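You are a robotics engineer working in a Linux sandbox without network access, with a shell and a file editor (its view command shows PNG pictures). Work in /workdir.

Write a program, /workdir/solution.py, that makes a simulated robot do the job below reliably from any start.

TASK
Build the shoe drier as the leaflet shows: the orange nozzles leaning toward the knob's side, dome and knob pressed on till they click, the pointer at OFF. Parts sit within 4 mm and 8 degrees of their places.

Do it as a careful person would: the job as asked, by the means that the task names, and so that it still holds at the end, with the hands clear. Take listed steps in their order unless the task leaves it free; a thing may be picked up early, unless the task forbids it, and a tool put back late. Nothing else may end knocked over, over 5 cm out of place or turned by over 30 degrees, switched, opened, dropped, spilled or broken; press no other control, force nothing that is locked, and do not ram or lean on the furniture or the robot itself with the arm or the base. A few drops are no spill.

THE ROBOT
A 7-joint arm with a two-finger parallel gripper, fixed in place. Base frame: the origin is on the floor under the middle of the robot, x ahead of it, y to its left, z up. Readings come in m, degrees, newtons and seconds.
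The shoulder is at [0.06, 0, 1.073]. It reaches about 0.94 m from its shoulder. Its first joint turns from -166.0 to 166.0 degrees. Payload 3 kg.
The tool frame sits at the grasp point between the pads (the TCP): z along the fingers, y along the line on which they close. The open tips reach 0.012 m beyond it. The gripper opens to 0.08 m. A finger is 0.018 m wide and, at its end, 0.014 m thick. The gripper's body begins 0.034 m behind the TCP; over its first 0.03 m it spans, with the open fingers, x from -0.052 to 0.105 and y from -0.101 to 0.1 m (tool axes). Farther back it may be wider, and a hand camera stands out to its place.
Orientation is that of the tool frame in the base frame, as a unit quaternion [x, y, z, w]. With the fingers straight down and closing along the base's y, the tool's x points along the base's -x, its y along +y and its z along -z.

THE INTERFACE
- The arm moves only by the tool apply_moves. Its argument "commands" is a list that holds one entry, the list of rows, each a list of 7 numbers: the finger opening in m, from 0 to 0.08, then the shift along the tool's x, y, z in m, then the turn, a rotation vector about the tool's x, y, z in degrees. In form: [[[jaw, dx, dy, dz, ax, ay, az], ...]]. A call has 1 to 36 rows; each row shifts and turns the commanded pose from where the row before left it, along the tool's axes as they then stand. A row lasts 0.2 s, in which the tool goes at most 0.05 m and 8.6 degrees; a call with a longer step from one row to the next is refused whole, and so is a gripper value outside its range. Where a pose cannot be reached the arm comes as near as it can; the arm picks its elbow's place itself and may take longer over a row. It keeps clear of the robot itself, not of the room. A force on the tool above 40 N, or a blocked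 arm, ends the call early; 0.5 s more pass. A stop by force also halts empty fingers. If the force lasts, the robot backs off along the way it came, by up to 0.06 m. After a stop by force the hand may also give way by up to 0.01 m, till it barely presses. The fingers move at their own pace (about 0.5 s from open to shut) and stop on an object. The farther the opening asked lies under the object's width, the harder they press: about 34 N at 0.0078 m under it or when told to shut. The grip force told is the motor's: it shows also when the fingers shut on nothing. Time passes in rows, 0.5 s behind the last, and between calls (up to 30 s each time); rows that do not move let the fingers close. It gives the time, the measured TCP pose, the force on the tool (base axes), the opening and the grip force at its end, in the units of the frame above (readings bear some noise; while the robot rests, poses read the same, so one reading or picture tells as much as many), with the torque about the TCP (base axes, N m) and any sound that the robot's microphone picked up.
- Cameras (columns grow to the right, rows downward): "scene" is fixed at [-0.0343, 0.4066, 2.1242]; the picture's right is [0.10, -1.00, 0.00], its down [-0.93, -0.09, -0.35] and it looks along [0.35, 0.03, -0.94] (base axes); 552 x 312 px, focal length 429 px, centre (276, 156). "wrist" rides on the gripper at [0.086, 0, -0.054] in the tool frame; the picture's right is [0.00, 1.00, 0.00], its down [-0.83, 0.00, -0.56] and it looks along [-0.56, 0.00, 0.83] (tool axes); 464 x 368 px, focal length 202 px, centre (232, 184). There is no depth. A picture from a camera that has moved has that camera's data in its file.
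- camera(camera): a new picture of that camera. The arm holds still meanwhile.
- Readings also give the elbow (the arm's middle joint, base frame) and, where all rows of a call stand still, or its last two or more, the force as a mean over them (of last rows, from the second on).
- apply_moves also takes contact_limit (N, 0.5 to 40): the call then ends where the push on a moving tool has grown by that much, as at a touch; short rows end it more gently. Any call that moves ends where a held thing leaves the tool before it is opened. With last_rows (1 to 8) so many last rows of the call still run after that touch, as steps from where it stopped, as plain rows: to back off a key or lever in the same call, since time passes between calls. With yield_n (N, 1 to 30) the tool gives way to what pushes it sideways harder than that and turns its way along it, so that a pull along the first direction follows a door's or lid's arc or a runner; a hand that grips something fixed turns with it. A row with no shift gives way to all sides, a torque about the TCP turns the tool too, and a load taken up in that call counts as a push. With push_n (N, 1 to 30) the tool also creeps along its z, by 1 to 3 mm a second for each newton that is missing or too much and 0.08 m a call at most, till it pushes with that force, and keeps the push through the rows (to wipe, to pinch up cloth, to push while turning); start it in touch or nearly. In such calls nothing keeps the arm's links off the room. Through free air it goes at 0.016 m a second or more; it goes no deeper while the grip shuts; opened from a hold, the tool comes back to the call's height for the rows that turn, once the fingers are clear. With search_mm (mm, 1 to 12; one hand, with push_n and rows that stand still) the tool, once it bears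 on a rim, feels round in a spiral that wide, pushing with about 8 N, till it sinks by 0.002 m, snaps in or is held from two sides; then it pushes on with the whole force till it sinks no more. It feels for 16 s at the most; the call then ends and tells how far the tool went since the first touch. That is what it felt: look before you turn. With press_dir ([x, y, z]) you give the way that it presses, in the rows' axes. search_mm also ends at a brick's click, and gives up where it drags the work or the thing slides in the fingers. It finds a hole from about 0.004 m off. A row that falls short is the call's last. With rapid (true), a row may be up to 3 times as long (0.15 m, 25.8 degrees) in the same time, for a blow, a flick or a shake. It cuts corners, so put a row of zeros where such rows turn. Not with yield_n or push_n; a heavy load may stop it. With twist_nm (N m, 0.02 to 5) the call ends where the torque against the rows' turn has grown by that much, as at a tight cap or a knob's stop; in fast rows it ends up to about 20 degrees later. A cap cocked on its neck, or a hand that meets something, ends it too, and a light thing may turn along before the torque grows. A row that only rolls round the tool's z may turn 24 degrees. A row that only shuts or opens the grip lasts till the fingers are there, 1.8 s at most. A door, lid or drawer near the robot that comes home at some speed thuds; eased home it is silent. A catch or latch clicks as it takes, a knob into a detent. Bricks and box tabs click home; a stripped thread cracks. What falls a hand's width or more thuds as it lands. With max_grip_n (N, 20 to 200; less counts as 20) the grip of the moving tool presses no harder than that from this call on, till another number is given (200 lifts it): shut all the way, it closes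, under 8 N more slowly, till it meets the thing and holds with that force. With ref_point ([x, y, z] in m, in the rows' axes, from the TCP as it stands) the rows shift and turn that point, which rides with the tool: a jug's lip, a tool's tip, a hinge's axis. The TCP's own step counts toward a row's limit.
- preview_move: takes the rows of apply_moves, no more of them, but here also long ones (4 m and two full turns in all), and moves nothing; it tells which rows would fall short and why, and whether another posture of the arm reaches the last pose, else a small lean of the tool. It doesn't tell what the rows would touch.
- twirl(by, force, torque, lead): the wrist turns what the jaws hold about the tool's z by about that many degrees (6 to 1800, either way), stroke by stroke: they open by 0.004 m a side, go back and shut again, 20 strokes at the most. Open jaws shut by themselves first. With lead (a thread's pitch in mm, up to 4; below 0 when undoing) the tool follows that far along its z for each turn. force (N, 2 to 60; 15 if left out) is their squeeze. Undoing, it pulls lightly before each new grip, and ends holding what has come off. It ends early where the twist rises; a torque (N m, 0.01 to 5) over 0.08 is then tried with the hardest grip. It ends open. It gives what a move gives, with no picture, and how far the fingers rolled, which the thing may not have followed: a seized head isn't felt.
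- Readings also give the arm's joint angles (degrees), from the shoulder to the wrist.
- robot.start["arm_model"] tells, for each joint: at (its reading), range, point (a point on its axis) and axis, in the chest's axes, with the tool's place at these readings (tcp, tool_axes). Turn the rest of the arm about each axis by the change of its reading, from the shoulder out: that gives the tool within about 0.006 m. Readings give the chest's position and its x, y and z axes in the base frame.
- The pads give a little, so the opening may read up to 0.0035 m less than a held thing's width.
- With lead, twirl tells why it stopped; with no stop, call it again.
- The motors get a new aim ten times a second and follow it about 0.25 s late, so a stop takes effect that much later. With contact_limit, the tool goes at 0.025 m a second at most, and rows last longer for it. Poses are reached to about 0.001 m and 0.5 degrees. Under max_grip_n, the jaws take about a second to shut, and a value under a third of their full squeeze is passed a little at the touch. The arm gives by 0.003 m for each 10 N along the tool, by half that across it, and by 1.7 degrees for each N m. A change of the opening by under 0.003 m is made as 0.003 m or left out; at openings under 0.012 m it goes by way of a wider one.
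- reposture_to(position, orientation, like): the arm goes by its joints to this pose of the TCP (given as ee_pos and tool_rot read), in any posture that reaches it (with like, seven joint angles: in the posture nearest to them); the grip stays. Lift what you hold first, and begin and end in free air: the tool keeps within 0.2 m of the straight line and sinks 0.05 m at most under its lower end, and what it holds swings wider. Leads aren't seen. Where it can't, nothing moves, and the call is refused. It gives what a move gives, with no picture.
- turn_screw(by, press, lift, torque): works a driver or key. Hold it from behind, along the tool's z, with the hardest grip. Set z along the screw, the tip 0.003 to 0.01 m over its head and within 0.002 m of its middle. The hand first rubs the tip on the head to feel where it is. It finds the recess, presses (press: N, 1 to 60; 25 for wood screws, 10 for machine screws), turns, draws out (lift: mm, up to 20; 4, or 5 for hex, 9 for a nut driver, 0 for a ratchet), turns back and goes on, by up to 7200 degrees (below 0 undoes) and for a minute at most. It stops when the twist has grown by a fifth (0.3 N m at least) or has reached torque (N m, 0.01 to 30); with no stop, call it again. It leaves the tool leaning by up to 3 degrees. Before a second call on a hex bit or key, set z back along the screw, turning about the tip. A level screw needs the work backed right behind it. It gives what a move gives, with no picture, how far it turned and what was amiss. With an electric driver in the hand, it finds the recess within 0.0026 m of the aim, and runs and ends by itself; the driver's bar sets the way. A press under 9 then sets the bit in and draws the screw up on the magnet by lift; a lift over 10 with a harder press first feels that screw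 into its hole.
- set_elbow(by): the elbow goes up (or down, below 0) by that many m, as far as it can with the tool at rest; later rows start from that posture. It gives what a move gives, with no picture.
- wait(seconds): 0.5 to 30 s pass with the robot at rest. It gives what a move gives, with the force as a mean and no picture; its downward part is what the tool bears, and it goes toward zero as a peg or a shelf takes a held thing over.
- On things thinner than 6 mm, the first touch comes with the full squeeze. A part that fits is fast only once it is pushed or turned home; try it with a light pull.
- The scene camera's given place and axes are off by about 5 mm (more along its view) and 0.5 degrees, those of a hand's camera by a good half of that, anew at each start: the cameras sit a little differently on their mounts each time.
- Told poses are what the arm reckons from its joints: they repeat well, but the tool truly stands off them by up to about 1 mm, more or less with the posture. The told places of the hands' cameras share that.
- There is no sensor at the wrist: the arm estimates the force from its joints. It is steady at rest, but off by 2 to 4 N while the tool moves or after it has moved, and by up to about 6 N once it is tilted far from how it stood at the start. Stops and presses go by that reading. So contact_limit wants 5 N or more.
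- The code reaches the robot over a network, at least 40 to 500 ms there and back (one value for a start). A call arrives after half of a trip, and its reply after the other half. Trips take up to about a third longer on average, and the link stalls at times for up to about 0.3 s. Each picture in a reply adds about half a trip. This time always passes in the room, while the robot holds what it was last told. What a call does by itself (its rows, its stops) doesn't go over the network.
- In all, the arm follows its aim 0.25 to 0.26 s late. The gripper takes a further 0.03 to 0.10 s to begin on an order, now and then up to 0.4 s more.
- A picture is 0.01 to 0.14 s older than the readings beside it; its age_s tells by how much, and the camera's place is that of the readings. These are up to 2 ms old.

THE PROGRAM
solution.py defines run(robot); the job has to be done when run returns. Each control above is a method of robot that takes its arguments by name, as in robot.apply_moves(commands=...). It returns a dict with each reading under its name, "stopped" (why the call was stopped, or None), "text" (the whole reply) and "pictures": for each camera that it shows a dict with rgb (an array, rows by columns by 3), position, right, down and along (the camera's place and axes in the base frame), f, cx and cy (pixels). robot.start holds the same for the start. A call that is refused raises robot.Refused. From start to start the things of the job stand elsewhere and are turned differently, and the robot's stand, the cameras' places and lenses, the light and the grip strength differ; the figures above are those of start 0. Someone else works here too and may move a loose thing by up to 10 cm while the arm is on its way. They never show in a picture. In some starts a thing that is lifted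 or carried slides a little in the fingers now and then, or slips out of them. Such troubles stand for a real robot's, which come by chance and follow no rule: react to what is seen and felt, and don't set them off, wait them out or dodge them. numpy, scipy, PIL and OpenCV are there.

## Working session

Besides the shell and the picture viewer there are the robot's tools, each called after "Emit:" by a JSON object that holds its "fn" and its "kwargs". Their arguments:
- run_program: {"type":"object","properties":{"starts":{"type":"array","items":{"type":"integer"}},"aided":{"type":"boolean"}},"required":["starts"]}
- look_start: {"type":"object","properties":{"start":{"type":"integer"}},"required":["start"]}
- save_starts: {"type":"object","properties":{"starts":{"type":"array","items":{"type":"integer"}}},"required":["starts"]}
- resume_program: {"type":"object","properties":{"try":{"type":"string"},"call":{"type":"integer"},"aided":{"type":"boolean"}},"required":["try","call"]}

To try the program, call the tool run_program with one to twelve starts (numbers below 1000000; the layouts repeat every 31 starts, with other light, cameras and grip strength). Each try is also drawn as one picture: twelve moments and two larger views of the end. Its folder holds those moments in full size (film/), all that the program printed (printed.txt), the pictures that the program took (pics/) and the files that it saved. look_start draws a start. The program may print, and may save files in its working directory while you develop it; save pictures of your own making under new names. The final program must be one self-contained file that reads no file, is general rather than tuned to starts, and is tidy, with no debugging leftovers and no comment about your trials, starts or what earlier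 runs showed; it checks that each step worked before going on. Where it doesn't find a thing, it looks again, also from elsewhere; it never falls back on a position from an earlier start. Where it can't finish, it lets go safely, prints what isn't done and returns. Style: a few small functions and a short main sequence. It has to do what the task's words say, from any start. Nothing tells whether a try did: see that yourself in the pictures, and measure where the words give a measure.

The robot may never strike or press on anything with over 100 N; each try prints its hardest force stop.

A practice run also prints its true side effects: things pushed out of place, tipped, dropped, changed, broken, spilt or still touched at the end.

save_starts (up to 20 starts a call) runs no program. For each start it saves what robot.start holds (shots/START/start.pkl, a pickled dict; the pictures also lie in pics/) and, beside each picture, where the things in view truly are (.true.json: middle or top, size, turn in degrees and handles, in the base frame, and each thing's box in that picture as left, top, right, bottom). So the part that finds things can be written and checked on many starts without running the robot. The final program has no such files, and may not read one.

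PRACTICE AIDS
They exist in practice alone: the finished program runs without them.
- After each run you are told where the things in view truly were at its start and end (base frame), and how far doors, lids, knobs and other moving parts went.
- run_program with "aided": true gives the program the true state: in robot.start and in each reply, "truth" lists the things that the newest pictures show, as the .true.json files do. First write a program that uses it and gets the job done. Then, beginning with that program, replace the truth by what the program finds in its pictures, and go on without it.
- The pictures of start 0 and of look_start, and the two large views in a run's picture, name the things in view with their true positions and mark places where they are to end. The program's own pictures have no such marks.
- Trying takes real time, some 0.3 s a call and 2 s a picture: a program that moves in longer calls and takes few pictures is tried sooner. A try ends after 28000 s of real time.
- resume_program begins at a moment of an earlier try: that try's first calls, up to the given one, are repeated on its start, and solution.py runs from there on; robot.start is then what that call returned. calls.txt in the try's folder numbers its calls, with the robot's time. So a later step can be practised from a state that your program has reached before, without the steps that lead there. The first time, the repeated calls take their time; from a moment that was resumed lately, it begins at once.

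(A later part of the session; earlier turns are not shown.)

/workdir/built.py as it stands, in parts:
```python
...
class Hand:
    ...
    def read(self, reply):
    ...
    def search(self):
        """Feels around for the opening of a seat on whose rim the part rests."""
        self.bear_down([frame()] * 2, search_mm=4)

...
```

Emit:
{"fn": "run_program", "kwargs": {"starts": [105,106,107,108,109,110,111,112,113,114,115,98], "aided": true}}

```text
start 105: the program ran to its end; ended at 761 s after 411 calls; force stops 0; side effects: none; picture: runs/030_start105/film.png
truly, at the start (base frame, m): drier base middle [0.496, 0.525, 0.779], turned -44.0 degrees; cedar plug middle [0.359, 0.44, 0.755], turned 148.0 degrees; drip collar middle [0.579, 0.708, 0.751], turned 22.0 degrees; long air duct middle [0.317, 0.622, 0.82], turned 141.0 degrees; shoe nozzle middle [0.699, 0.363, 0.771], turned 60.0 degrees; short air duct middle [0.71, 0.479, 0.79], turned -80.0 degrees; glove nozzle middle [0.677, 0.261, 0.775], turned -139.0 degrees; drip collar middle [0.207, 0.773, 0.751], turned -80.0 degrees; long air duct middle [0.336, 0.688, 0.82], turned -170.0 degrees; shoe nozzle middle [0.743, 0.159, 0.771], turned -100.0 degrees; short air duct middle [0.772, 0.28, 0.79], turned -49.0 degrees; glove nozzle middle [0.653, 0.126, 0.775], turned 180.0 degrees; vent dome middle [0.184, 0.622, 0.758], turned 52.0 degrees; timer knob middle [0.468, 0.326, 0.75], turned -150.0 degrees
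truly, at the end (base frame, m): drier base middle [0.496, 0.525, 0.779], turned -44.0 degrees; drip collar middle [0.562, 0.508, 0.806], turned -44.0 degrees; long air duct middle [0.476, 0.591, 0.875], turned -44.0 degrees; shoe nozzle middle [0.468, 0.582, 0.964], turned -44.0 degrees; short air duct middle [0.543, 0.402, 0.845], turned -44.0 degrees; glove nozzle middle [0.371, 0.57, 0.912], turned 134.0 degrees; drip collar middle [0.477, 0.592, 0.806], turned 136.0 degrees; long air duct middle [0.562, 0.507, 0.875], turned 136.0 degrees; shoe nozzle middle [0.554, 0.499, 0.964], turned -44.0 degrees; glove nozzle middle [0.543, 0.402, 0.912], turned 137.0 degrees; vent dome middle [0.427, 0.519, 0.814], turned 153.0 degrees; timer knob middle [0.491, 0.456, 0.807], turned -44.0 degrees
Trouble: the short duct slipped out of the fingers
The shoe drier is built.

start 106: the program ran to its end; ended at 653 s after 350 calls; force stops 0; side effects: none; picture: runs/030_start106/film.png
truly, at the start (base frame, m): drier base middle [0.553, 0.526, 0.779], turned 33.0 degrees; cedar plug middle [0.381, 0.374, 0.755], turned -99.0 degrees; drip collar middle [0.417, 0.718, 0.751], turned -46.0 degrees; long air duct middle [0.344, 0.428, 0.82], turned -168.0 degrees; shoe nozzle middle [0.676, 0.328, 0.771], turned 161.0 degrees; short air duct middle [0.698, 0.41, 0.79], turned -43.0 degrees; glove nozzle middle [0.58, 0.226, 0.775], turned -55.0 degrees; drip collar middle [0.178, 0.68, 0.751], turned 36.0 degrees; long air duct middle [0.344, 0.801, 0.82], turned -47.0 degrees; shoe nozzle middle [0.748, 0.228, 0.771], turned 73.0 degrees; short air duct middle [0.744, 0.384, 0.79], turned -47.0 degrees; glove nozzle middle [0.522, 0.193,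 0.775], turned -167.0 degrees; vent dome middle [0.215, 0.553, 0.758], turned 109.0 degrees; timer knob middle [0.463, 0.313, 0.75], turned 49.0 degrees
truly, at the end (base frame, m): drier base middle [0.553, 0.526, 0.779], turned 33.0 degrees; drip collar middle [0.585, 0.587, 0.806], turned -147.0 degrees; long air duct middle [0.485, 0.522, 0.875], turned -147.0 degrees; shoe nozzle middle [0.491, 0.513, 0.964], turned 33.0 degrees; short air duct middle [0.483, 0.414, 0.845], turned -147.0 degrees; glove nozzle middle [0.684, 0.545, 0.912], turned -147.0 degrees; drip collar middle [0.485, 0.522, 0.806], turned -147.0 degrees; long air duct middle [0.585, 0.587, 0.875], turned 34.0 degrees; shoe nozzle middle [0.592, 0.578, 0.964], turned 35.0 degrees; short air duct middle [0.684, 0.546, 0.845], turned 33.0 degrees; glove nozzle middle [0.483, 0.415, 0.912], turned -147.0 degrees; vent dome middle [0.544, 0.458, 0.814], turned -72.0 degrees; timer knob middle [0.619, 0.507, 0.807], turned 30.0 degrees
The shoe drier is built.

start 107: the program ran to its end; ended at 570 s after 343 calls; force stops 0; side effects: none; picture: runs/030_start107/film.png
truly, at the start (base frame, m): drier base middle [0.447, 0.503, 0.779], turned -44.0 degrees; cedar plug middle [0.345, 0.413, 0.755], turned -102.0 degrees; drip collar middle [0.213, 0.665, 0.751], turned -168.0 degrees; long air duct middle [0.577, 0.558, 0.82], turned 34.0 degrees; shoe nozzle middle [0.633, 0.317, 0.771], turned -160.0 degrees; short air duct middle [0.692, 0.347, 0.79], turned -46.0 degrees; glove nozzle middle [0.547, 0.304, 0.775], turned 169.0 degrees; drip collar middle [0.383, 0.772, 0.751], turned 119.0 degrees; long air duct middle [0.253, 0.826, 0.82], turned -139.0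 degrees; shoe nozzle middle [0.687, 0.205, 0.771], turned -159.0 degrees; short air duct middle [0.759, 0.383, 0.79], turned -6.0 degrees; glove nozzle middle [0.615, 0.061, 0.775], turned 142.0 degrees; vent dome middle [0.257, 0.493, 0.758], turned -48.0 degrees; timer knob middle [0.507, 0.258, 0.75], turned 40.0 degrees
truly, at the end (base frame, m): drier base middle [0.447, 0.503, 0.779], turned -44.0 degrees; drip collar middle [0.428, 0.57, 0.806], turned 136.0 degrees; long air duct middle [0.428, 0.569, 0.875], turned -44.0 degrees; shoe nozzle middle [0.506, 0.477, 0.964], turned -43.0 degrees; short air duct middle [0.323, 0.547, 0.845], turned 136.0 degrees; glove nozzle middle [0.323, 0.547, 0.912], turned -45.0 degrees; drip collar middle [0.514, 0.485, 0.806], turned -44.0 degrees; long air duct middle [0.514, 0.485, 0.875], turned -44.0 degrees; shoe nozzle middle [0.419, 0.56, 0.964], turned -44.0 degrees; short air duct middle [0.494, 0.379, 0.845], turned 135.0 degrees; glove nozzle middle [0.494, 0.379, 0.912], turned -44.0 degrees; vent dome middle [0.378, 0.497, 0.814], turned -104.0 degrees; timer knob middle [0.443, 0.434, 0.807], turned -44.0 degrees
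The shoe drier is built.

start 108: the program ran to its end; ended at 617 s after 367 calls; force stops 0; side effects: none; picture: runs/030_start108/film.png
truly, at the start (base frame, m): drier base middle [0.234, 0.574, 0.779], turned -3.0 degrees; cedar plug middle [0.133, 0.436, 0.755], turned 101.0 degrees; drip collar middle [-0.175, 0.676, 0.751], turned 10.0 degrees; long air duct middle [-0.022, 0.773, 0.82], turned 3.0 degrees; shoe nozzle middle [0.468, 0.588, 0.771], turned 62.0 degrees; short air duct middle [0.494, 0.677, 0.79], turned -30.0 degrees; glove nozzle middle [0.46, 0.481, 0.775], turned -3.0 degrees; drip collar middle [-0.004, 0.549, 0.751], turned -3.0 degrees; long air duct middle [0.258, 0.729, 0.82], turned -173.0 degrees; shoe nozzle middle [0.599, 0.567, 0.771], turned 139.0 degrees; short air duct middle [0.554, 0.665, 0.79], turned -8.0 degrees; glove nozzle middle [0.527, 0.476, 0.775], turned 105.0 degrees; vent dome middle [0.047, 0.42, 0.758], turned -102.0 degrees; timer knob middle [0.313, 0.395, 0.75], turned 67.0 degrees
truly, at the end (base frame, m): drier base middle [0.234, 0.574, 0.779], turned -3.0 degrees; drip collar middle [0.176, 0.611, 0.806], turned -3.0 degrees; long air duct middle [0.176, 0.61, 0.875], turned -3.0 degrees; shoe nozzle middle [0.295, 0.593, 0.964], turned -2.0 degrees; short air duct middle [0.112, 0.525, 0.845], turned 177.0 degrees; glove nozzle middle [0.112, 0.525, 0.912], turned 177.0 degrees; drip collar middle [0.295, 0.605, 0.806], turned -2.0 degrees; long air duct middle [0.296, 0.605, 0.875], turned 179.0 degrees; shoe nozzle middle [0.175, 0.599, 0.964], turned -2.0 degrees; short air duct middle [0.351, 0.514, 0.845], turned 177.0 degrees; glove nozzle middle [0.351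, 0.514, 0.912], turned -4.0 degrees; vent dome middle [0.187, 0.524, 0.814], turned 149.0 degrees; timer knob middle [0.277, 0.52, 0.807], turned -1.0 degrees
The shoe drier is built.

start 109: the program ran to its end; ended at 559 s after 345 calls; force stops 0; side effects: none; picture: runs/030_start109/film.png
truly, at the start (base frame, m): drier base middle [0.32, 0.506, 0.779], turned 132.0 degrees; cedar plug middle [0.105, 0.387, 0.755], turned -43.0 degrees; drip collar middle [0.094, 0.648, 0.751], turned -51.0 degrees; long air duct middle [0.329, 0.733, 0.82], turned 47.0 degrees; shoe nozzle middle [0.291, 0.293, 0.771], turned -143.0 degrees; short air duct middle [0.519, 0.437, 0.79], turned -48.0 degrees; glove nozzle middle [0.408, 0.224, 0.775], turned 64.0 degrees; drip collar middle [-0.043, 0.801, 0.751], turned -72.0 degrees; long air duct middle [0.222, 0.829, 0.82], turned -100.0 degrees; shoe nozzle middle [0.507, 0.195, 0.771], turned -97.0 degrees; short air duct middle [0.417, 0.306, 0.79], turned -12.0 degrees; glove nozzle middle [0.428, 0.108, 0.775], turned 56.0 degrees; vent dome middle [0.002, 0.492, 0.758], turned 110.0 degrees; timer knob middle [0.202, 0.351, 0.75], turned -100.0 degrees
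truly, at the end (base frame, m): drier base middle [0.32, 0.506, 0.779], turned 132.0 degrees; drip collar middle [0.334, 0.439, 0.806], turned 132.0 degrees; long air duct middle [0.334, 0.438, 0.875], turned 132.0 degrees; shoe nozzle middle [0.263, 0.536, 0.964], turned 132.0 degrees; short air duct middle [0.281, 0.632, 0.845], turned 133.0 degrees; glove nozzle middle [0.441, 0.452, 0.912], turned 135.0 degrees; drip collar middle [0.254, 0.529, 0.806], turned -48.0 degrees; long air duct middle [0.254, 0.528, 0.875], turned 131.0 degrees; shoe nozzle middle [0.343, 0.446, 0.964], turned 132.0 degrees; short air duct middle [0.441, 0.452, 0.845], turned -46.0 degrees; glove nozzle middle [0.281, 0.632, 0.912], turned 133.0 degrees; vent dome middle [0.388, 0.506, 0.814], turned 28.0 degrees; timer knob middle [0.329, 0.574, 0.807], turned 131.0 degrees
The shoe drier is built.

start 110: the program ran to its end; ended at 643 s after 373 calls; force stops 0; side effects: none; picture: runs/030_start110/film.png
truly, at the start (base frame, m): drier base middle [0.387, 0.516, 0.779], turned -48.0 degrees; cedar plug middle [0.23, 0.452, 0.755], turned 33.0 degrees; drip collar middle [0.216, 0.675, 0.751], turned -40.0 degrees; long air duct middle [0.227, 0.806, 0.82], turned -68.0 degrees; shoe nozzle middle [0.604, 0.266, 0.771], turned -143.0 degrees; short air duct middle [0.602, 0.425, 0.79], turned -43.0 degrees; glove nozzle middle [0.387, 0.157, 0.775], turned 45.0 degrees; drip collar middle [0.094, 0.773, 0.751], turned -7.0 degrees; long air duct middle [0.044, 0.619, 0.82], turned 76.0 degrees; shoe nozzle middle [0.684, 0.221, 0.771], turned 4.0 degrees; short air duct middle [0.54, 0.31, 0.79], turned -83.0 degrees; glove nozzle middle [0.546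, 0.103, 0.775], turned -149.0 degrees; vent dome middle [0.099, 0.527, 0.758], turned 28.0 degrees; timer knob middle [0.305, 0.254, 0.75], turned 74.0 degrees; shoe drier leaflet middle [0.634, 0.682, 0.873], turned -48.0 degrees
truly, at the end (base frame, m): drier base middle [0.387, 0.515, 0.779], turned -48.0 degrees; drip collar middle [0.453, 0.493, 0.806], turned 132.0 degrees; long air duct middle [0.452, 0.494, 0.875], turned 132.0 degrees; shoe nozzle middle [0.443, 0.486, 0.964], turned -49.0 degrees; short air duct middle [0.265, 0.567, 0.845], turned 132.0 degrees; glove nozzle middle [0.427, 0.389, 0.912], turned -47.0 degrees; drip collar middle [0.372, 0.583, 0.806], turned -48.0 degrees; long air duct middle [0.371, 0.583, 0.875], turned -47.0 degrees; shoe nozzle middle [0.362, 0.575, 0.964], turned -47.0 degrees; short air duct middle [0.427, 0.389, 0.845], turned 132.0 degrees; glove nozzle middle [0.265, 0.567, 0.912], turned -48.0 degrees; vent dome middle [0.318, 0.514, 0.814], turned -39.0 degrees; timer knob middle [0.378, 0.447, 0.807], turned -51.0 degrees; shoe drier leaflet middle [0.634, 0.682, 0.873], turned -48.0 degrees
Trouble: the plug is not where it was
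The shoe drier is built.

start 111: the program ran to its end; ended at 661 s after 364 calls; force stops 0; side effects: none; picture: runs/030_start111/film.png
truly, at the start (base frame, m): drier base middle [0.388, 0.493, 0.779], turned -45.0 degrees; cedar plug middle [0.318, 0.379, 0.755], turned -28.0 degrees; drip collar middle [0.181, 0.658, 0.751], turned -40.0 degrees; long air duct middle [0.263, 0.837, 0.82], turned 69.0 degrees; shoe nozzle middle [0.458, 0.276, 0.771], turned -135.0 degrees; short air duct middle [0.611, 0.571, 0.79], turned -26.0 degrees; glove nozzle middle [0.366, 0.278, 0.775], turned -81.0 degrees; drip collar middle [0.122, 0.809, 0.751], turned -136.0 degrees; long air duct middle [0.29, 0.77, 0.82], turned 27.0 degrees; shoe nozzle middle [0.571, 0.258, 0.771], turned 12.0 degrees; short air duct middle [0.657, 0.512, 0.79], turned -29.0 degrees; glove nozzle middle [0.616, 0.148, 0.775], turned 128.0 degrees; vent dome middle [0.184, 0.468, 0.758], turned 126.0 degrees; timer knob middle [0.227, 0.381, 0.75], turned -42.0 degrees
truly, at the end (base frame, m): drier base middle [0.388, 0.492, 0.779], turned -45.0 degrees; drip collar middle [0.37, 0.559, 0.806], turned -45.0 degrees; long air duct middle [0.454, 0.473, 0.875], turned 135.0 degrees; shoe nozzle middle [0.446, 0.465, 0.964], turned -44.0 degrees; short air duct middle [0.434, 0.368, 0.845], turned 136.0 degrees; glove nozzle middle [0.434, 0.368, 0.912], turned 136.0 degrees; drip collar middle [0.455, 0.474, 0.806], turned 135.0 degrees; long air duct middle [0.37, 0.558, 0.875], turned -45.0 degrees; shoe nozzle middle [0.361, 0.55, 0.964], turned -45.0 degrees; glove nozzle middle [0.264, 0.538, 0.912], turned 135.0 degrees; vent dome middle [0.319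, 0.487, 0.814], turned 78.0 degrees; timer knob middle [0.383, 0.423, 0.807], turned -45.0 degrees
The shoe drier is built.

start 112: the program ran to its end; ended at 1215 s after 631 calls; force stops 0; side effects: none; picture: runs/030_start112/film.png
truly, at the start (base frame, m): drier base middle [0.518, 0.493, 0.779], turned 136.0 degrees; cedar plug middle [0.202, 0.553, 0.755], turned -33.0 degrees; drip collar middle [0.318, 0.643, 0.751], turned -44.0 degrees; long air duct middle [0.39, 0.75, 0.82], turned -147.0 degrees; shoe nozzle middle [0.678, 0.313, 0.771], turned -35.0 degrees; short air duct middle [0.72, 0.28, 0.79], turned -39.0 degrees; glove nozzle middle [0.503, 0.251, 0.775], turned -16.0 degrees; drip collar middle [0.123, 0.668, 0.751], turned -50.0 degrees; long air duct middle [0.313, 0.754, 0.82], turned 141.0 degrees; shoe nozzle middle [0.741, 0.212, 0.771], turned -22.0 degrees; short air duct middle [0.817, 0.28, 0.79], turned -71.0 degrees; glove nozzle middle [0.557, 0.19, 0.775], turned -169.0 degrees; vent dome middle [0.356, 0.459, 0.758], turned 44.0 degrees; timer knob middle [0.394, 0.379, 0.75], turned 153.0 degrees
truly, at the end (base frame, m): drier base middle [0.518, 0.493, 0.779], turned 136.0 degrees; drip collar middle [0.452, 0.511, 0.806], turned -45.0 degrees; long air duct middle [0.452, 0.511, 0.875], turned 136.0 degrees; shoe nozzle middle [0.545, 0.435, 0.964], turned 136.0 degrees; short air duct middle [0.72, 0.28, 0.79], turned -39.0 degrees; glove nozzle middle [0.503, 0.251, 0.775], turned -16.0 degrees; drip collar middle [0.538, 0.427, 0.806], turned -44.0 degrees; long air duct middle [0.537, 0.427, 0.875], turned 135.0 degrees; shoe nozzle middle [0.88, 0.447, 0.757], turned -114.0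 degrees; short air duct middle [0.817, 0.28, 0.79], turned -71.0 degrees; glove nozzle middle [0.557, 0.19, 0.775], turned -169.0 degrees; vent dome middle [0.587, 0.498, 0.814], turned 164.0 degrees; timer knob middle [0.523, 0.561, 0.807], turned 135.0 degrees
Trouble: the plug slipped out of the fingers
Trouble: the plug is not where it was
Trouble: the plug slipped out of the fingers
Trouble: the dome slipped out of the fingers
Trouble: the shoe nozzle slipped out of the fingers
Trouble: no shoe nozzle was found that can be taken
Trouble: no shoe nozzle was found that can be taken
Trouble: no shoe nozzle was found that can be taken
Trouble: no shoe nozzle was found that can be taken
Trouble: no shoe nozzle was found that can be taken
Trouble: no shoe nozzle was found that can be taken
Trouble: no shoe nozzle was found that can be taken
Not mounted: shoe nozzle, short duct, short duct, glove nozzle, glove nozzle

start 113: the program ran to its end; ended at 940 s after 494 calls; force stops 0; side effects: none; picture: runs/030_start113/film.png
truly, at the start (base frame, m): drier base middle [0.503, 0.441, 0.779], turned 37.0 degrees; cedar plug middle [0.35, 0.308, 0.755], turned 121.0 degrees; drip collar middle [0.338, 0.566, 0.751], turned -154.0 degrees; long air duct middle [0.333, 0.736, 0.82], turned -4.0 degrees; shoe nozzle middle [0.567, 0.128, 0.771], turned 144.0 degrees; short air duct middle [0.641, 0.195, 0.79], turned -61.0 degrees; glove nozzle middle [0.531, 0.222, 0.775], turned -2.0 degrees; drip collar middle [0.16, 0.762, 0.751], turned 89.0 degrees; long air duct middle [0.471, 0.696, 0.82], turned -45.0 degrees; shoe nozzle middle [0.702, 0.105, 0.771], turned 72.0 degrees; short air duct middle [0.747, 0.217, 0.79], turned -17.0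 degrees; glove nozzle middle [0.627, 0.047, 0.775], turned 112.0 degrees; vent dome middle [0.255, 0.429, 0.758], turned 150.0 degrees; timer knob middle [0.424, 0.209, 0.75], turned 19.0 degrees
truly, at the end (base frame, m): drier base middle [0.502, 0.441, 0.779], turned 37.0 degrees; drip collar middle [0.434, 0.433, 0.806], turned -143.0 degrees; long air duct middle [0.434, 0.432, 0.875], turned 37.0 degrees; shoe nozzle middle [0.441, 0.423, 0.964], turned 37.0 degrees; short air duct middle [0.632, 0.47, 0.845], turned -143.0 degrees; glove nozzle middle [0.631, 0.47, 0.912], turned 37.0 degrees; drip collar middle [0.53, 0.505, 0.806], turned -143.0 degrees; long air duct middle [0.53, 0.505, 0.875], turned -143.0 degrees; shoe nozzle middle [0.537, 0.495, 0.964], turned 36.0 degrees; short air duct middle [0.44, 0.325, 0.845], turned -142.0 degrees; glove nozzle middle [0.44, 0.325, 0.912], turned 38.0 degrees; vent dome middle [0.498, 0.372, 0.814], turned 134.0 degrees; timer knob middle [0.57, 0.427, 0.807], turned 37.0 degrees
Trouble: the dome slipped out of the fingers
Trouble: the collar slipped out of the fingers
Trouble: the glove nozzle slipped out of the fingers
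The shoe drier is built.

start 114: the program ran to its end; ended at 706 s after 367 calls; force stops 0; side effects: none; picture: runs/030_start114/film.png
truly, at the start (base frame, m): drier base middle [0.456, 0.431, 0.779], turned -142.0 degrees; cedar plug middle [0.221, 0.328, 0.755], turned 15.0 degrees; drip collar middle [0.259, 0.607, 0.751], turned 63.0 degrees; long air duct middle [0.052, 0.646, 0.82], turned -160.0 degrees; shoe nozzle middle [0.647, 0.307, 0.771], turned 125.0 degrees; short air duct middle [0.7, 0.246, 0.79], turned -64.0 degrees; glove nozzle middle [0.532, 0.194, 0.775], turned 67.0 degrees; drip collar middle [0.228, 0.456, 0.751], turned 38.0 degrees; long air duct middle [0.349, 0.707, 0.82], turned -53.0 degrees; shoe nozzle middle [0.678, 0.083, 0.771], turned 149.0 degrees; short air duct middle [0.745, 0.303, 0.79], turned -72.0 degrees; glove nozzle middle [0.666, 0.213, 0.775], turned 149.0 degrees; vent dome middle [0.362, 0.235, 0.758], turned -34.0 degrees; timer knob middle [0.446, 0.219, 0.75], turned 140.0 degrees
truly, at the end (base frame, m): drier base middle [0.456, 0.431, 0.779], turned -142.0 degrees; drip collar middle [0.524, 0.442, 0.806], turned 39.0 degrees; long air duct middle [0.43, 0.367, 0.875], turned 39.0 degrees; shoe nozzle middle [0.422, 0.376, 0.964], turned -141.0 degrees; short air duct middle [0.515, 0.548, 0.845], turned 38.0 degrees; glove nozzle middle [0.515, 0.548, 0.912], turned -142.0 degrees; drip collar middle [0.43, 0.367, 0.806], turned 39.0 degrees; long air duct middle [0.524, 0.441, 0.875], turned 39.0 degrees; shoe nozzle middle [0.517, 0.451, 0.964], turned -141.0 degrees; short air duct middle [0.328, 0.399, 0.845], turned 39.0 degrees; glove nozzle middle [0.328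, 0.399, 0.912], turned -141.0 degrees; vent dome middle [0.459, 0.499, 0.814], turned 80.0 degrees; timer knob middle [0.388, 0.443, 0.807], turned -144.0 degrees
The shoe drier is built.

start 115: the program ran to its end; ended at 777 s after 452 calls; force stops 0; side effects: none; picture: runs/030_start115/film.png
truly, at the start (base frame, m): drier base middle [0.535, 0.398, 0.779], turned -138.0 degrees; cedar plug middle [0.269, 0.396, 0.755], turned -76.0 degrees; drip collar middle [0.419, 0.566, 0.751], turned -131.0 degrees; long air duct middle [0.427, 0.738, 0.82], turned -72.0 degrees; shoe nozzle middle [0.674, 0.207, 0.771], turned -75.0 degrees; short air duct middle [0.778, 0.355, 0.79], turned -66.0 degrees; glove nozzle middle [0.635, 0.125, 0.775], turned -109.0 degrees; drip collar middle [0.143, 0.724, 0.751], turned 26.0 degrees; long air duct middle [0.293, 0.652, 0.82], turned -123.0 degrees; shoe nozzle middle [0.781, 0.114, 0.771], turned -61.0 degrees; short air duct middle [0.742, 0.264, 0.79], turned -81.0 degrees; glove nozzle middle [0.543, 0.103, 0.775], turned -92.0 degrees; vent dome middle [0.34, 0.475, 0.758], turned 7.0 degrees; timer knob middle [0.39, 0.257, 0.75], turned 175.0 degrees
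truly, at the end (base frame, m): drier base middle [0.535, 0.398, 0.779], turned -138.0 degrees; drip collar middle [0.603, 0.413, 0.806], turned -137.0 degrees; long air duct middle [0.513, 0.333, 0.875], turned 42.0 degrees; shoe nozzle middle [0.506, 0.342, 0.964], turned -139.0 degrees; short air duct middle [0.409, 0.358, 0.845], turned -138.0 degrees; glove nozzle middle [0.587, 0.52, 0.912], turned 42.0 degrees; drip collar middle [0.514, 0.333, 0.806], turned -137.0 degrees; long air duct middle [0.603, 0.413, 0.875], turned 42.0 degrees; shoe nozzle middle [0.595, 0.423, 0.964], turned -139.0 degrees; short air duct middle [0.587, 0.519, 0.845], turned 42.0 degrees; glove nozzle middle [0.409, 0.358, 0.912], turned 42.0 degrees; vent dome middle [0.534, 0.467, 0.814], turned -87.0 degrees; timer knob middle [0.467, 0.407, 0.807], turned -138.0 degrees
Trouble: the dome slipped out of the fingers
Trouble: the long duct slipped out of the fingers
The shoe drier is built.

start 98: the program ran to its end; ended at 1002 s after 409 calls; force stops 0; side effects: none; picture: runs/030_start98/film.png
truly, at the start (base frame, m): drier base middle [0.204, 0.603, 0.779], turned 0.0 degrees; cedar plug middle [0.221, 0.408, 0.755], turned -6.0 degrees; drip collar middle [-0.055, 0.524, 0.751], turned -172.0 degrees; long air duct middle [0.167, 0.758, 0.82], turned 80.0 degrees; shoe nozzle middle [0.349, 0.46, 0.771], turned -72.0 degrees; short air duct middle [0.472, 0.672, 0.79], turned -7.0 degrees; glove nozzle middle [0.469, 0.45, 0.775], turned 136.0 degrees; drip collar middle [-0.235, 0.453, 0.751], turned 13.0 degrees; long air duct middle [-0.075, 0.83, 0.82], turned -129.0 degrees; shoe nozzle middle [0.481, 0.557, 0.771], turned 107.0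 degrees; short air duct middle [0.524, 0.771, 0.79], turned 34.0 degrees; glove nozzle middle [0.563, 0.522, 0.775], turned 44.0 degrees; vent dome middle [0.138, 0.444, 0.758], turned -171.0 degrees; timer knob middle [0.418, 0.384, 0.75], turned 144.0 degrees
truly, at the end (base frame, m): drier base middle [0.204, 0.602, 0.779], turned 0.0 degrees; drip collar middle [0.144, 0.637, 0.806], turned 0.0 degrees; long air duct middle [0.144, 0.636, 0.875], turned 1.0 degrees; shoe nozzle middle [0.144, 0.625, 0.964], turned 1.0 degrees; short air duct middle [0.324, 0.548, 0.845], turned 180.0 degrees; glove nozzle middle [0.084, 0.547, 0.912], turned 1.0 degrees; drip collar middle [0.264, 0.637, 0.806], turned 180.0 degrees; long air duct middle [0.264, 0.637, 0.875], turned -179.0 degrees; shoe nozzle middle [0.264, 0.625, 0.964], turned 2.0 degrees; glove nozzle middle [0.324, 0.548, 0.912], turned 0.0 degrees; vent dome middle [0.159, 0.55, 0.814], turned 78.0 degrees; timer knob middle [0.249, 0.55, 0.807], turned 2.0 degrees
The shoe drier is built.
```

```bash
cd /workdir && python lg.py 030_start112 22 | cut -c1-200; for s in 105 106 107 108 109 110 111 113 114 115 98; do python lg.py 030_start$s 12 | grep -v "TRUTH\|> wriggle" | cut -c1-130; done
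```

```text
== 030_start112 aside: plug,shoe nozzle
  [50] plug #40 rep t78.3 [243.5, 561.2, 878.1] F[2.6, 0.5, 0.8] w0.0  thud the held thing left the tool; the commanded pose is now the measured one [70.4, 22.7, 1.5, 118.4, -1.0, 39.0, -108.0]
  [51] !! mount the plug slipped out of the fingers
  [61] TRUTH cedar plug [0.212, 0.549, 0.758] -70.0 tilt 90 d0.011
  [94] plug = approach True strain 8.2 lean 34 w 0.0359 FALLEN
  [110] TRUTH cedar plug [0.203, 0.528, 0.807] 39.0 tilt 149 d0.054 held
  [118] TRUTH cedar plug [0.214, 0.513, 0.755] 26.0 tilt 180 d0.036 held
  [120] !! inspect the plug is not where it was
  [177] !! mount the plug slipped out of the fingers
  [187] TRUTH cedar plug [0.543, 0.507, 0.81] 173.0 tilt 180 d0.334
  [241] TRUTH cedar plug [0.586, 0.497, 0.866] -44.0 tilt 180 d0.071 held
  [248] TRUTH cedar plug [0.587, 0.498, 0.827] -44.0 tilt 180 d0.039 held
  [259] TRUTH cedar plug [0.587, 0.499, 0.811] -45.0 tilt 180 d0.016 held
  [283] !! take the dome slipped out of the fingers
  [404] TRUTH cedar plug [0.588, 0.499, 0.811] -45.0 tilt 180 d0.001
  [679] shoe nozzle #419 rep t760.0 [736.5, 240.4, 1071.4] F[0.2, 1.1, 0.5] w0.0  thud the held thing left the tool; the commanded pose is now the measured one [19.3, 32.1, 0.3, 72.7, 0.0, 75.2, -55.8
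  [680] !! mount the shoe nozzle slipped out of the fingers
  [689] TRUTH shoe nozzle [0.88, 0.447, 0.757] -114.0 tilt 90 d0.243
  [723] !! next_move no shoe nozzle was found that can be taken
  [764] !! next_move no shoe nozzle was found that can be taken
  [805] !! next_move no shoe nozzle was found that can be taken
  [848] !! next_move no shoe nozzle was found that can be taken
  [891] !! next_move no shoe nozzle was found that can be taken
  low: 119:settle plug 0.20
== 030_start105 aside: collar
  [190] collar grip d[0.4, 1.0, -5.3] r[-0.3, 0.6, -0.1] a0.64 MULTI
  [226] REFUSED reposture_to it found no way there; nothing moved [ 68.  43.   0.  83.  22.  26. -34.] [51.3, 58.2, 4.0, 58.0, -6.
  [472] short duct #258 app t479.0 [759.7, 274.9, 1041.4] F[0.6, -2.0, 1.0] w0.0  thud stopped in row 7: the held thing left the t
  [473] !! mount the short duct slipped out of the fingers
  [635] glove nozzle grip d[0.1, -0.4, -4.1] r[-0.0, 1.2, -0.4] a0.62 MULTI
  [740] end 761.0 real 856 cpu 75 None
== 030_start106 aside: 
  [311] REFUSED reposture_to it found no way there; nothing moved [44. 50.  0. 56. 19. 71. 96.] [72.9, 55.4, -1.7, 49.2, -8.5, 59.
  [643] end 652.8 real 755 cpu 48 None
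== 030_start107 aside: 
  [230] collar grip d[-1.2, 0.8, -5.5] r[0.3, -0.0, -0.5] a0.66 MULTI
  [309] REFUSED reposture_to it found no way there; nothing moved [ 61.  41.   0.  71.   4.  62. -30.] [76.7, 57.3, 5.0, 45.4, -16
  [532] glove nozzle grip d[-1.1, 1.5, -6.4] r[0.9, 0.9, 0.2] a0.69 MULTI
  [637] end 569.8 real 696 cpu 50 None
== 030_start108 aside: short duct
  [673] end 617.2 real 712 cpu 51 None
== 030_start109 aside: 
  [278] long duct grip d[-1.9, -1.8, 0.3] r[-0.5, 0.8, 0.6] a0.74 MULTI
  [322] long duct grip d[0.4, -1.3, -16.5] r[0.0, -0.3, -0.0] a0.73 MULTI
  [639] end 558.7 real 678 cpu 47 None
== 030_start110 aside: 
  [39] !! inspect the plug is not where it was
  [678] end 643.0 real 720 cpu 60 None
  low: 38:settle plug 0.01, 198:fit base 0.33
== 030_start111 aside: 
  [314] REFUSED reposture_to it found no way there; nothing moved [ 61.  37.   0.  78.  10.  57. -47.] [75.0, 56.9, 3.2, 47.1, -5.
  [495] short duct grip d[1.1, -0.6, -0.2] r[-0.4, 0.6, -6.6] a0.69 MULTI
  [505] short duct = insert False clicked False d[0.7, -0.3, 20.8] r[-0.2, -0.1, -0.3]
  [520] short duct > search
  [670] end 660.8 real 865 cpu 48 None
== 030_start113 aside: glove nozzle
  [96] !! take the dome slipped out of the fingers
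  [241] collar #151 rep t288.1 [257.8, 707.9, 959.9] F[3.3, -1.1, 2.2] w0.0  thud the held thing left the tool; the commanded pose
  [242] !! mount the collar slipped out of the fingers
  [349] collar grip d[0.8, -0.5, -8.7] r[1.8, -3.6, 0.5] a0.64 MULTI
  [478] shoe nozzle grip d[0.5, -2.6, -0.3] r[-0.6, -0.5, 0.6] a0.71 MULTI
  [641] glove nozzle #364 rep t669.0 [477.5, 289.5, 984.2] F[-1.7, 2.7, 0.5] w0.0  thud the held thing left the tool; the commande
  [642] !! mount the glove nozzle slipped out of the fingers
  [697] glove nozzle = approach True strain 17.0 lean 45 w 0.0500 FALLEN
  [857] end 939.5 real 955 cpu 100 None
== 030_start114 aside: short duct
  [672] end 705.9 real 795 cpu 53 None
== 030_start115 aside: knob
  [94] !! mount the dome slipped out of the fingers
  [355] !! take the long duct slipped out of the fingers
  [684] glove nozzle grip d[-1.1, -0.3, -9.2] r[0.0, -0.0, 0.2] a0.64 MULTI
  [791] end 777.1 real 863 cpu 90 None
== 030_start98 aside: shoe nozzle,short duct
  [307] REFUSED reposture_to it found no way there; nothing moved [126.  -8.   0. 141. -46.  71. -48.] [101.3, 14.1, 2.9, 110.9, -
  [731] end 1002.0 real 1020 cpu 63 None
```

```bash
cd /workdir && cat > t_slips.py <<'E'
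import glob,re,numpy as np
rows=[]; n=0
for f in sorted(glob.glob('/workdir/runs/0*/log.txt')):
    L=open(f).read().split('\n'); n+=len(L)>400
    for i,l in enumerate(L):
        m=re.search(r'!! (\w+) the (.*) slipped',l)
        if m and not L[i-1].strip().startswith('!!'):
            p=np.array(eval(re.search(r't[\d.]+ (\[.*?\])',L[i-1])[1]))/1000
            tr=[x for x in L[i:i+45] if 'TRUTH' in x and m[2].split()[-1] in x and m[2].split()[0] in x]
            q=np.array(eval(re.search(r'(\[.*?\])',tr[0])[1])) if tr else p*np.nan
            tilt=re.search(r'tilt (\d+)',tr[0])[1] if tr else '-'
            r=lambda v:np.hypot(v[0]-.06,v[1])
            rows.append((m[2],p[2],f"{f.split('/')[-2]:14} {m[2]:13} {m[1]:9} {L[i-1].split()[1]} z{p[2]:.2f} r{r(p):.2f} -> r{r(q):.2f} z{q[2]:.3f} d{np.linalg.norm((q-p)[:2]):.2f} tilt {tilt}"))
print(n,'runs'); print('\n'.join(r[2] for r in sorted(rows)))
E
python t_slips.py
```

```text
55 runs
017_start23    collar        take      app z0.81 r0.55 -> rnan znan dnan tilt -
020_start20    collar        take      app z0.81 r0.63 -> r0.63 z0.751 d0.00 tilt 0
014_start12    collar        grasp     app z0.81 r0.79 -> rnan znan dnan tilt -
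025_start104   collar        mount     app z0.94 r0.79 -> rnan znan dnan tilt -
030_start113   collar        mount     rep z0.96 r0.74 -> r0.74 z0.751 d0.01 tilt 0
030_start112   dome          take      app z0.81 r0.54 -> rnan znan dnan tilt -
030_start113   dome          take      app z0.81 r0.47 -> r0.46 z0.758 d0.01 tilt 0
025_start100   dome          mount     app z0.89 r0.51 -> r0.50 z0.758 d0.00 tilt 0
030_start115   dome          mount     app z0.90 r0.55 -> r0.54 z0.758 d0.03 tilt 0
025_start103   dome          mount     rep z0.90 r0.55 -> r0.55 z0.758 d0.05 tilt 0
025_start94    dome          mount     rep z0.90 r0.60 -> r0.63 z0.758 d0.04 tilt 0
030_start113   glove nozzle  mount     rep z0.98 r0.51 -> r0.52 z0.751 d0.07 tilt 94
013_start17    knob          set_down  app z0.81 r0.35 -> rnan znan dnan tilt -
025_start104   knob          mount     rep z0.87 r0.53 -> r0.46 z0.750 d0.08 tilt 0
022_start30    long duct     take      app z0.93 r0.59 -> rnan znan dnan tilt -
030_start115   long duct     take      app z0.93 r0.69 -> r0.70 z0.820 d0.01 tilt 0
025_start102   long duct     mount     rep z1.00 r0.69 -> r0.70 z0.820 d0.00 tilt 1
014_start17    plug          grasp     app z0.81 r0.48 -> r0.52 z0.758 d0.04 tilt 90
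030_start112   plug          mount     rep z0.88 r0.59 -> r0.57 z0.758 d0.03 tilt 90
022_start4     plug          mount     rep z0.88 r0.67 -> r0.69 z0.810 d0.05 tilt 180
022_start4     plug          mount     rep z0.88 r0.49 -> r0.46 z0.758 d0.03 tilt 90
030_start112   plug          mount     rep z0.88 r0.71 -> r0.70 z0.810 d0.01 tilt 180
025_start94    shoe nozzle   mount     app z0.92 r0.57 -> r0.56 z0.757 d0.07 tilt 90
025_start104   shoe nozzle   mount     app z1.03 r0.74 -> r0.76 z0.771 d0.02 tilt 0
017_start17    shoe nozzle   line_up   app z1.03 r0.66 -> r0.78 z0.766 d0.14 tilt 143
022_start28    shoe nozzle   mount     rep z1.03 r0.58 -> r0.52 z0.771 d0.10 tilt 0
030_start112   shoe nozzle   mount     rep z1.07 r0.72 -> r0.93 z0.757 d0.25 tilt 90
025_start104   short duct    take      app z0.87 r0.69 -> rnan znan dnan tilt -
025_start103   short duct    take      app z0.87 r0.78 -> r0.80 z0.752 d0.06 tilt 90
025_start94    short duct    set_down  app z0.91 r0.89 -> r0.92 z0.752 d0.07 tilt 90
025_start102   short duct    mount     rep z0.98 r0.68 -> r0.68 z0.790 d0.00 tilt 0
030_start105   short duct    mount     app z1.04 r0.75 -> r0.76 z0.790 d0.00 tilt 0
```

```bash
cd /workdir && wc -l src/*.py && cat mk.py && ls runs | tail -5
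```

```text
  264 src/a_shapes.py
  241 src/b_vision.py
  276 src/c_find.py
  379 src/d_plan.py
   92 src/dev_suffix.py
  121 src/e_hand.py
  288 src/f_task.py
 1661 total
import glob,sys
src=''.join(open(f).read() for f in sorted(glob.glob('/workdir/src/[a-z]_*.py')))
if 'final' not in sys.argv: src+=open('/workdir/src/dev_suffix.py').read()
for a in sys.argv[1:]:
    if a.endswith('.py'): src+=open(a).read()
compile(src,'s','exec'); open('/workdir/solution.py','w').write(src); print(len(src.splitlines()),'lines')
030_start112
030_start113
030_start114
030_start115
030_start98
```

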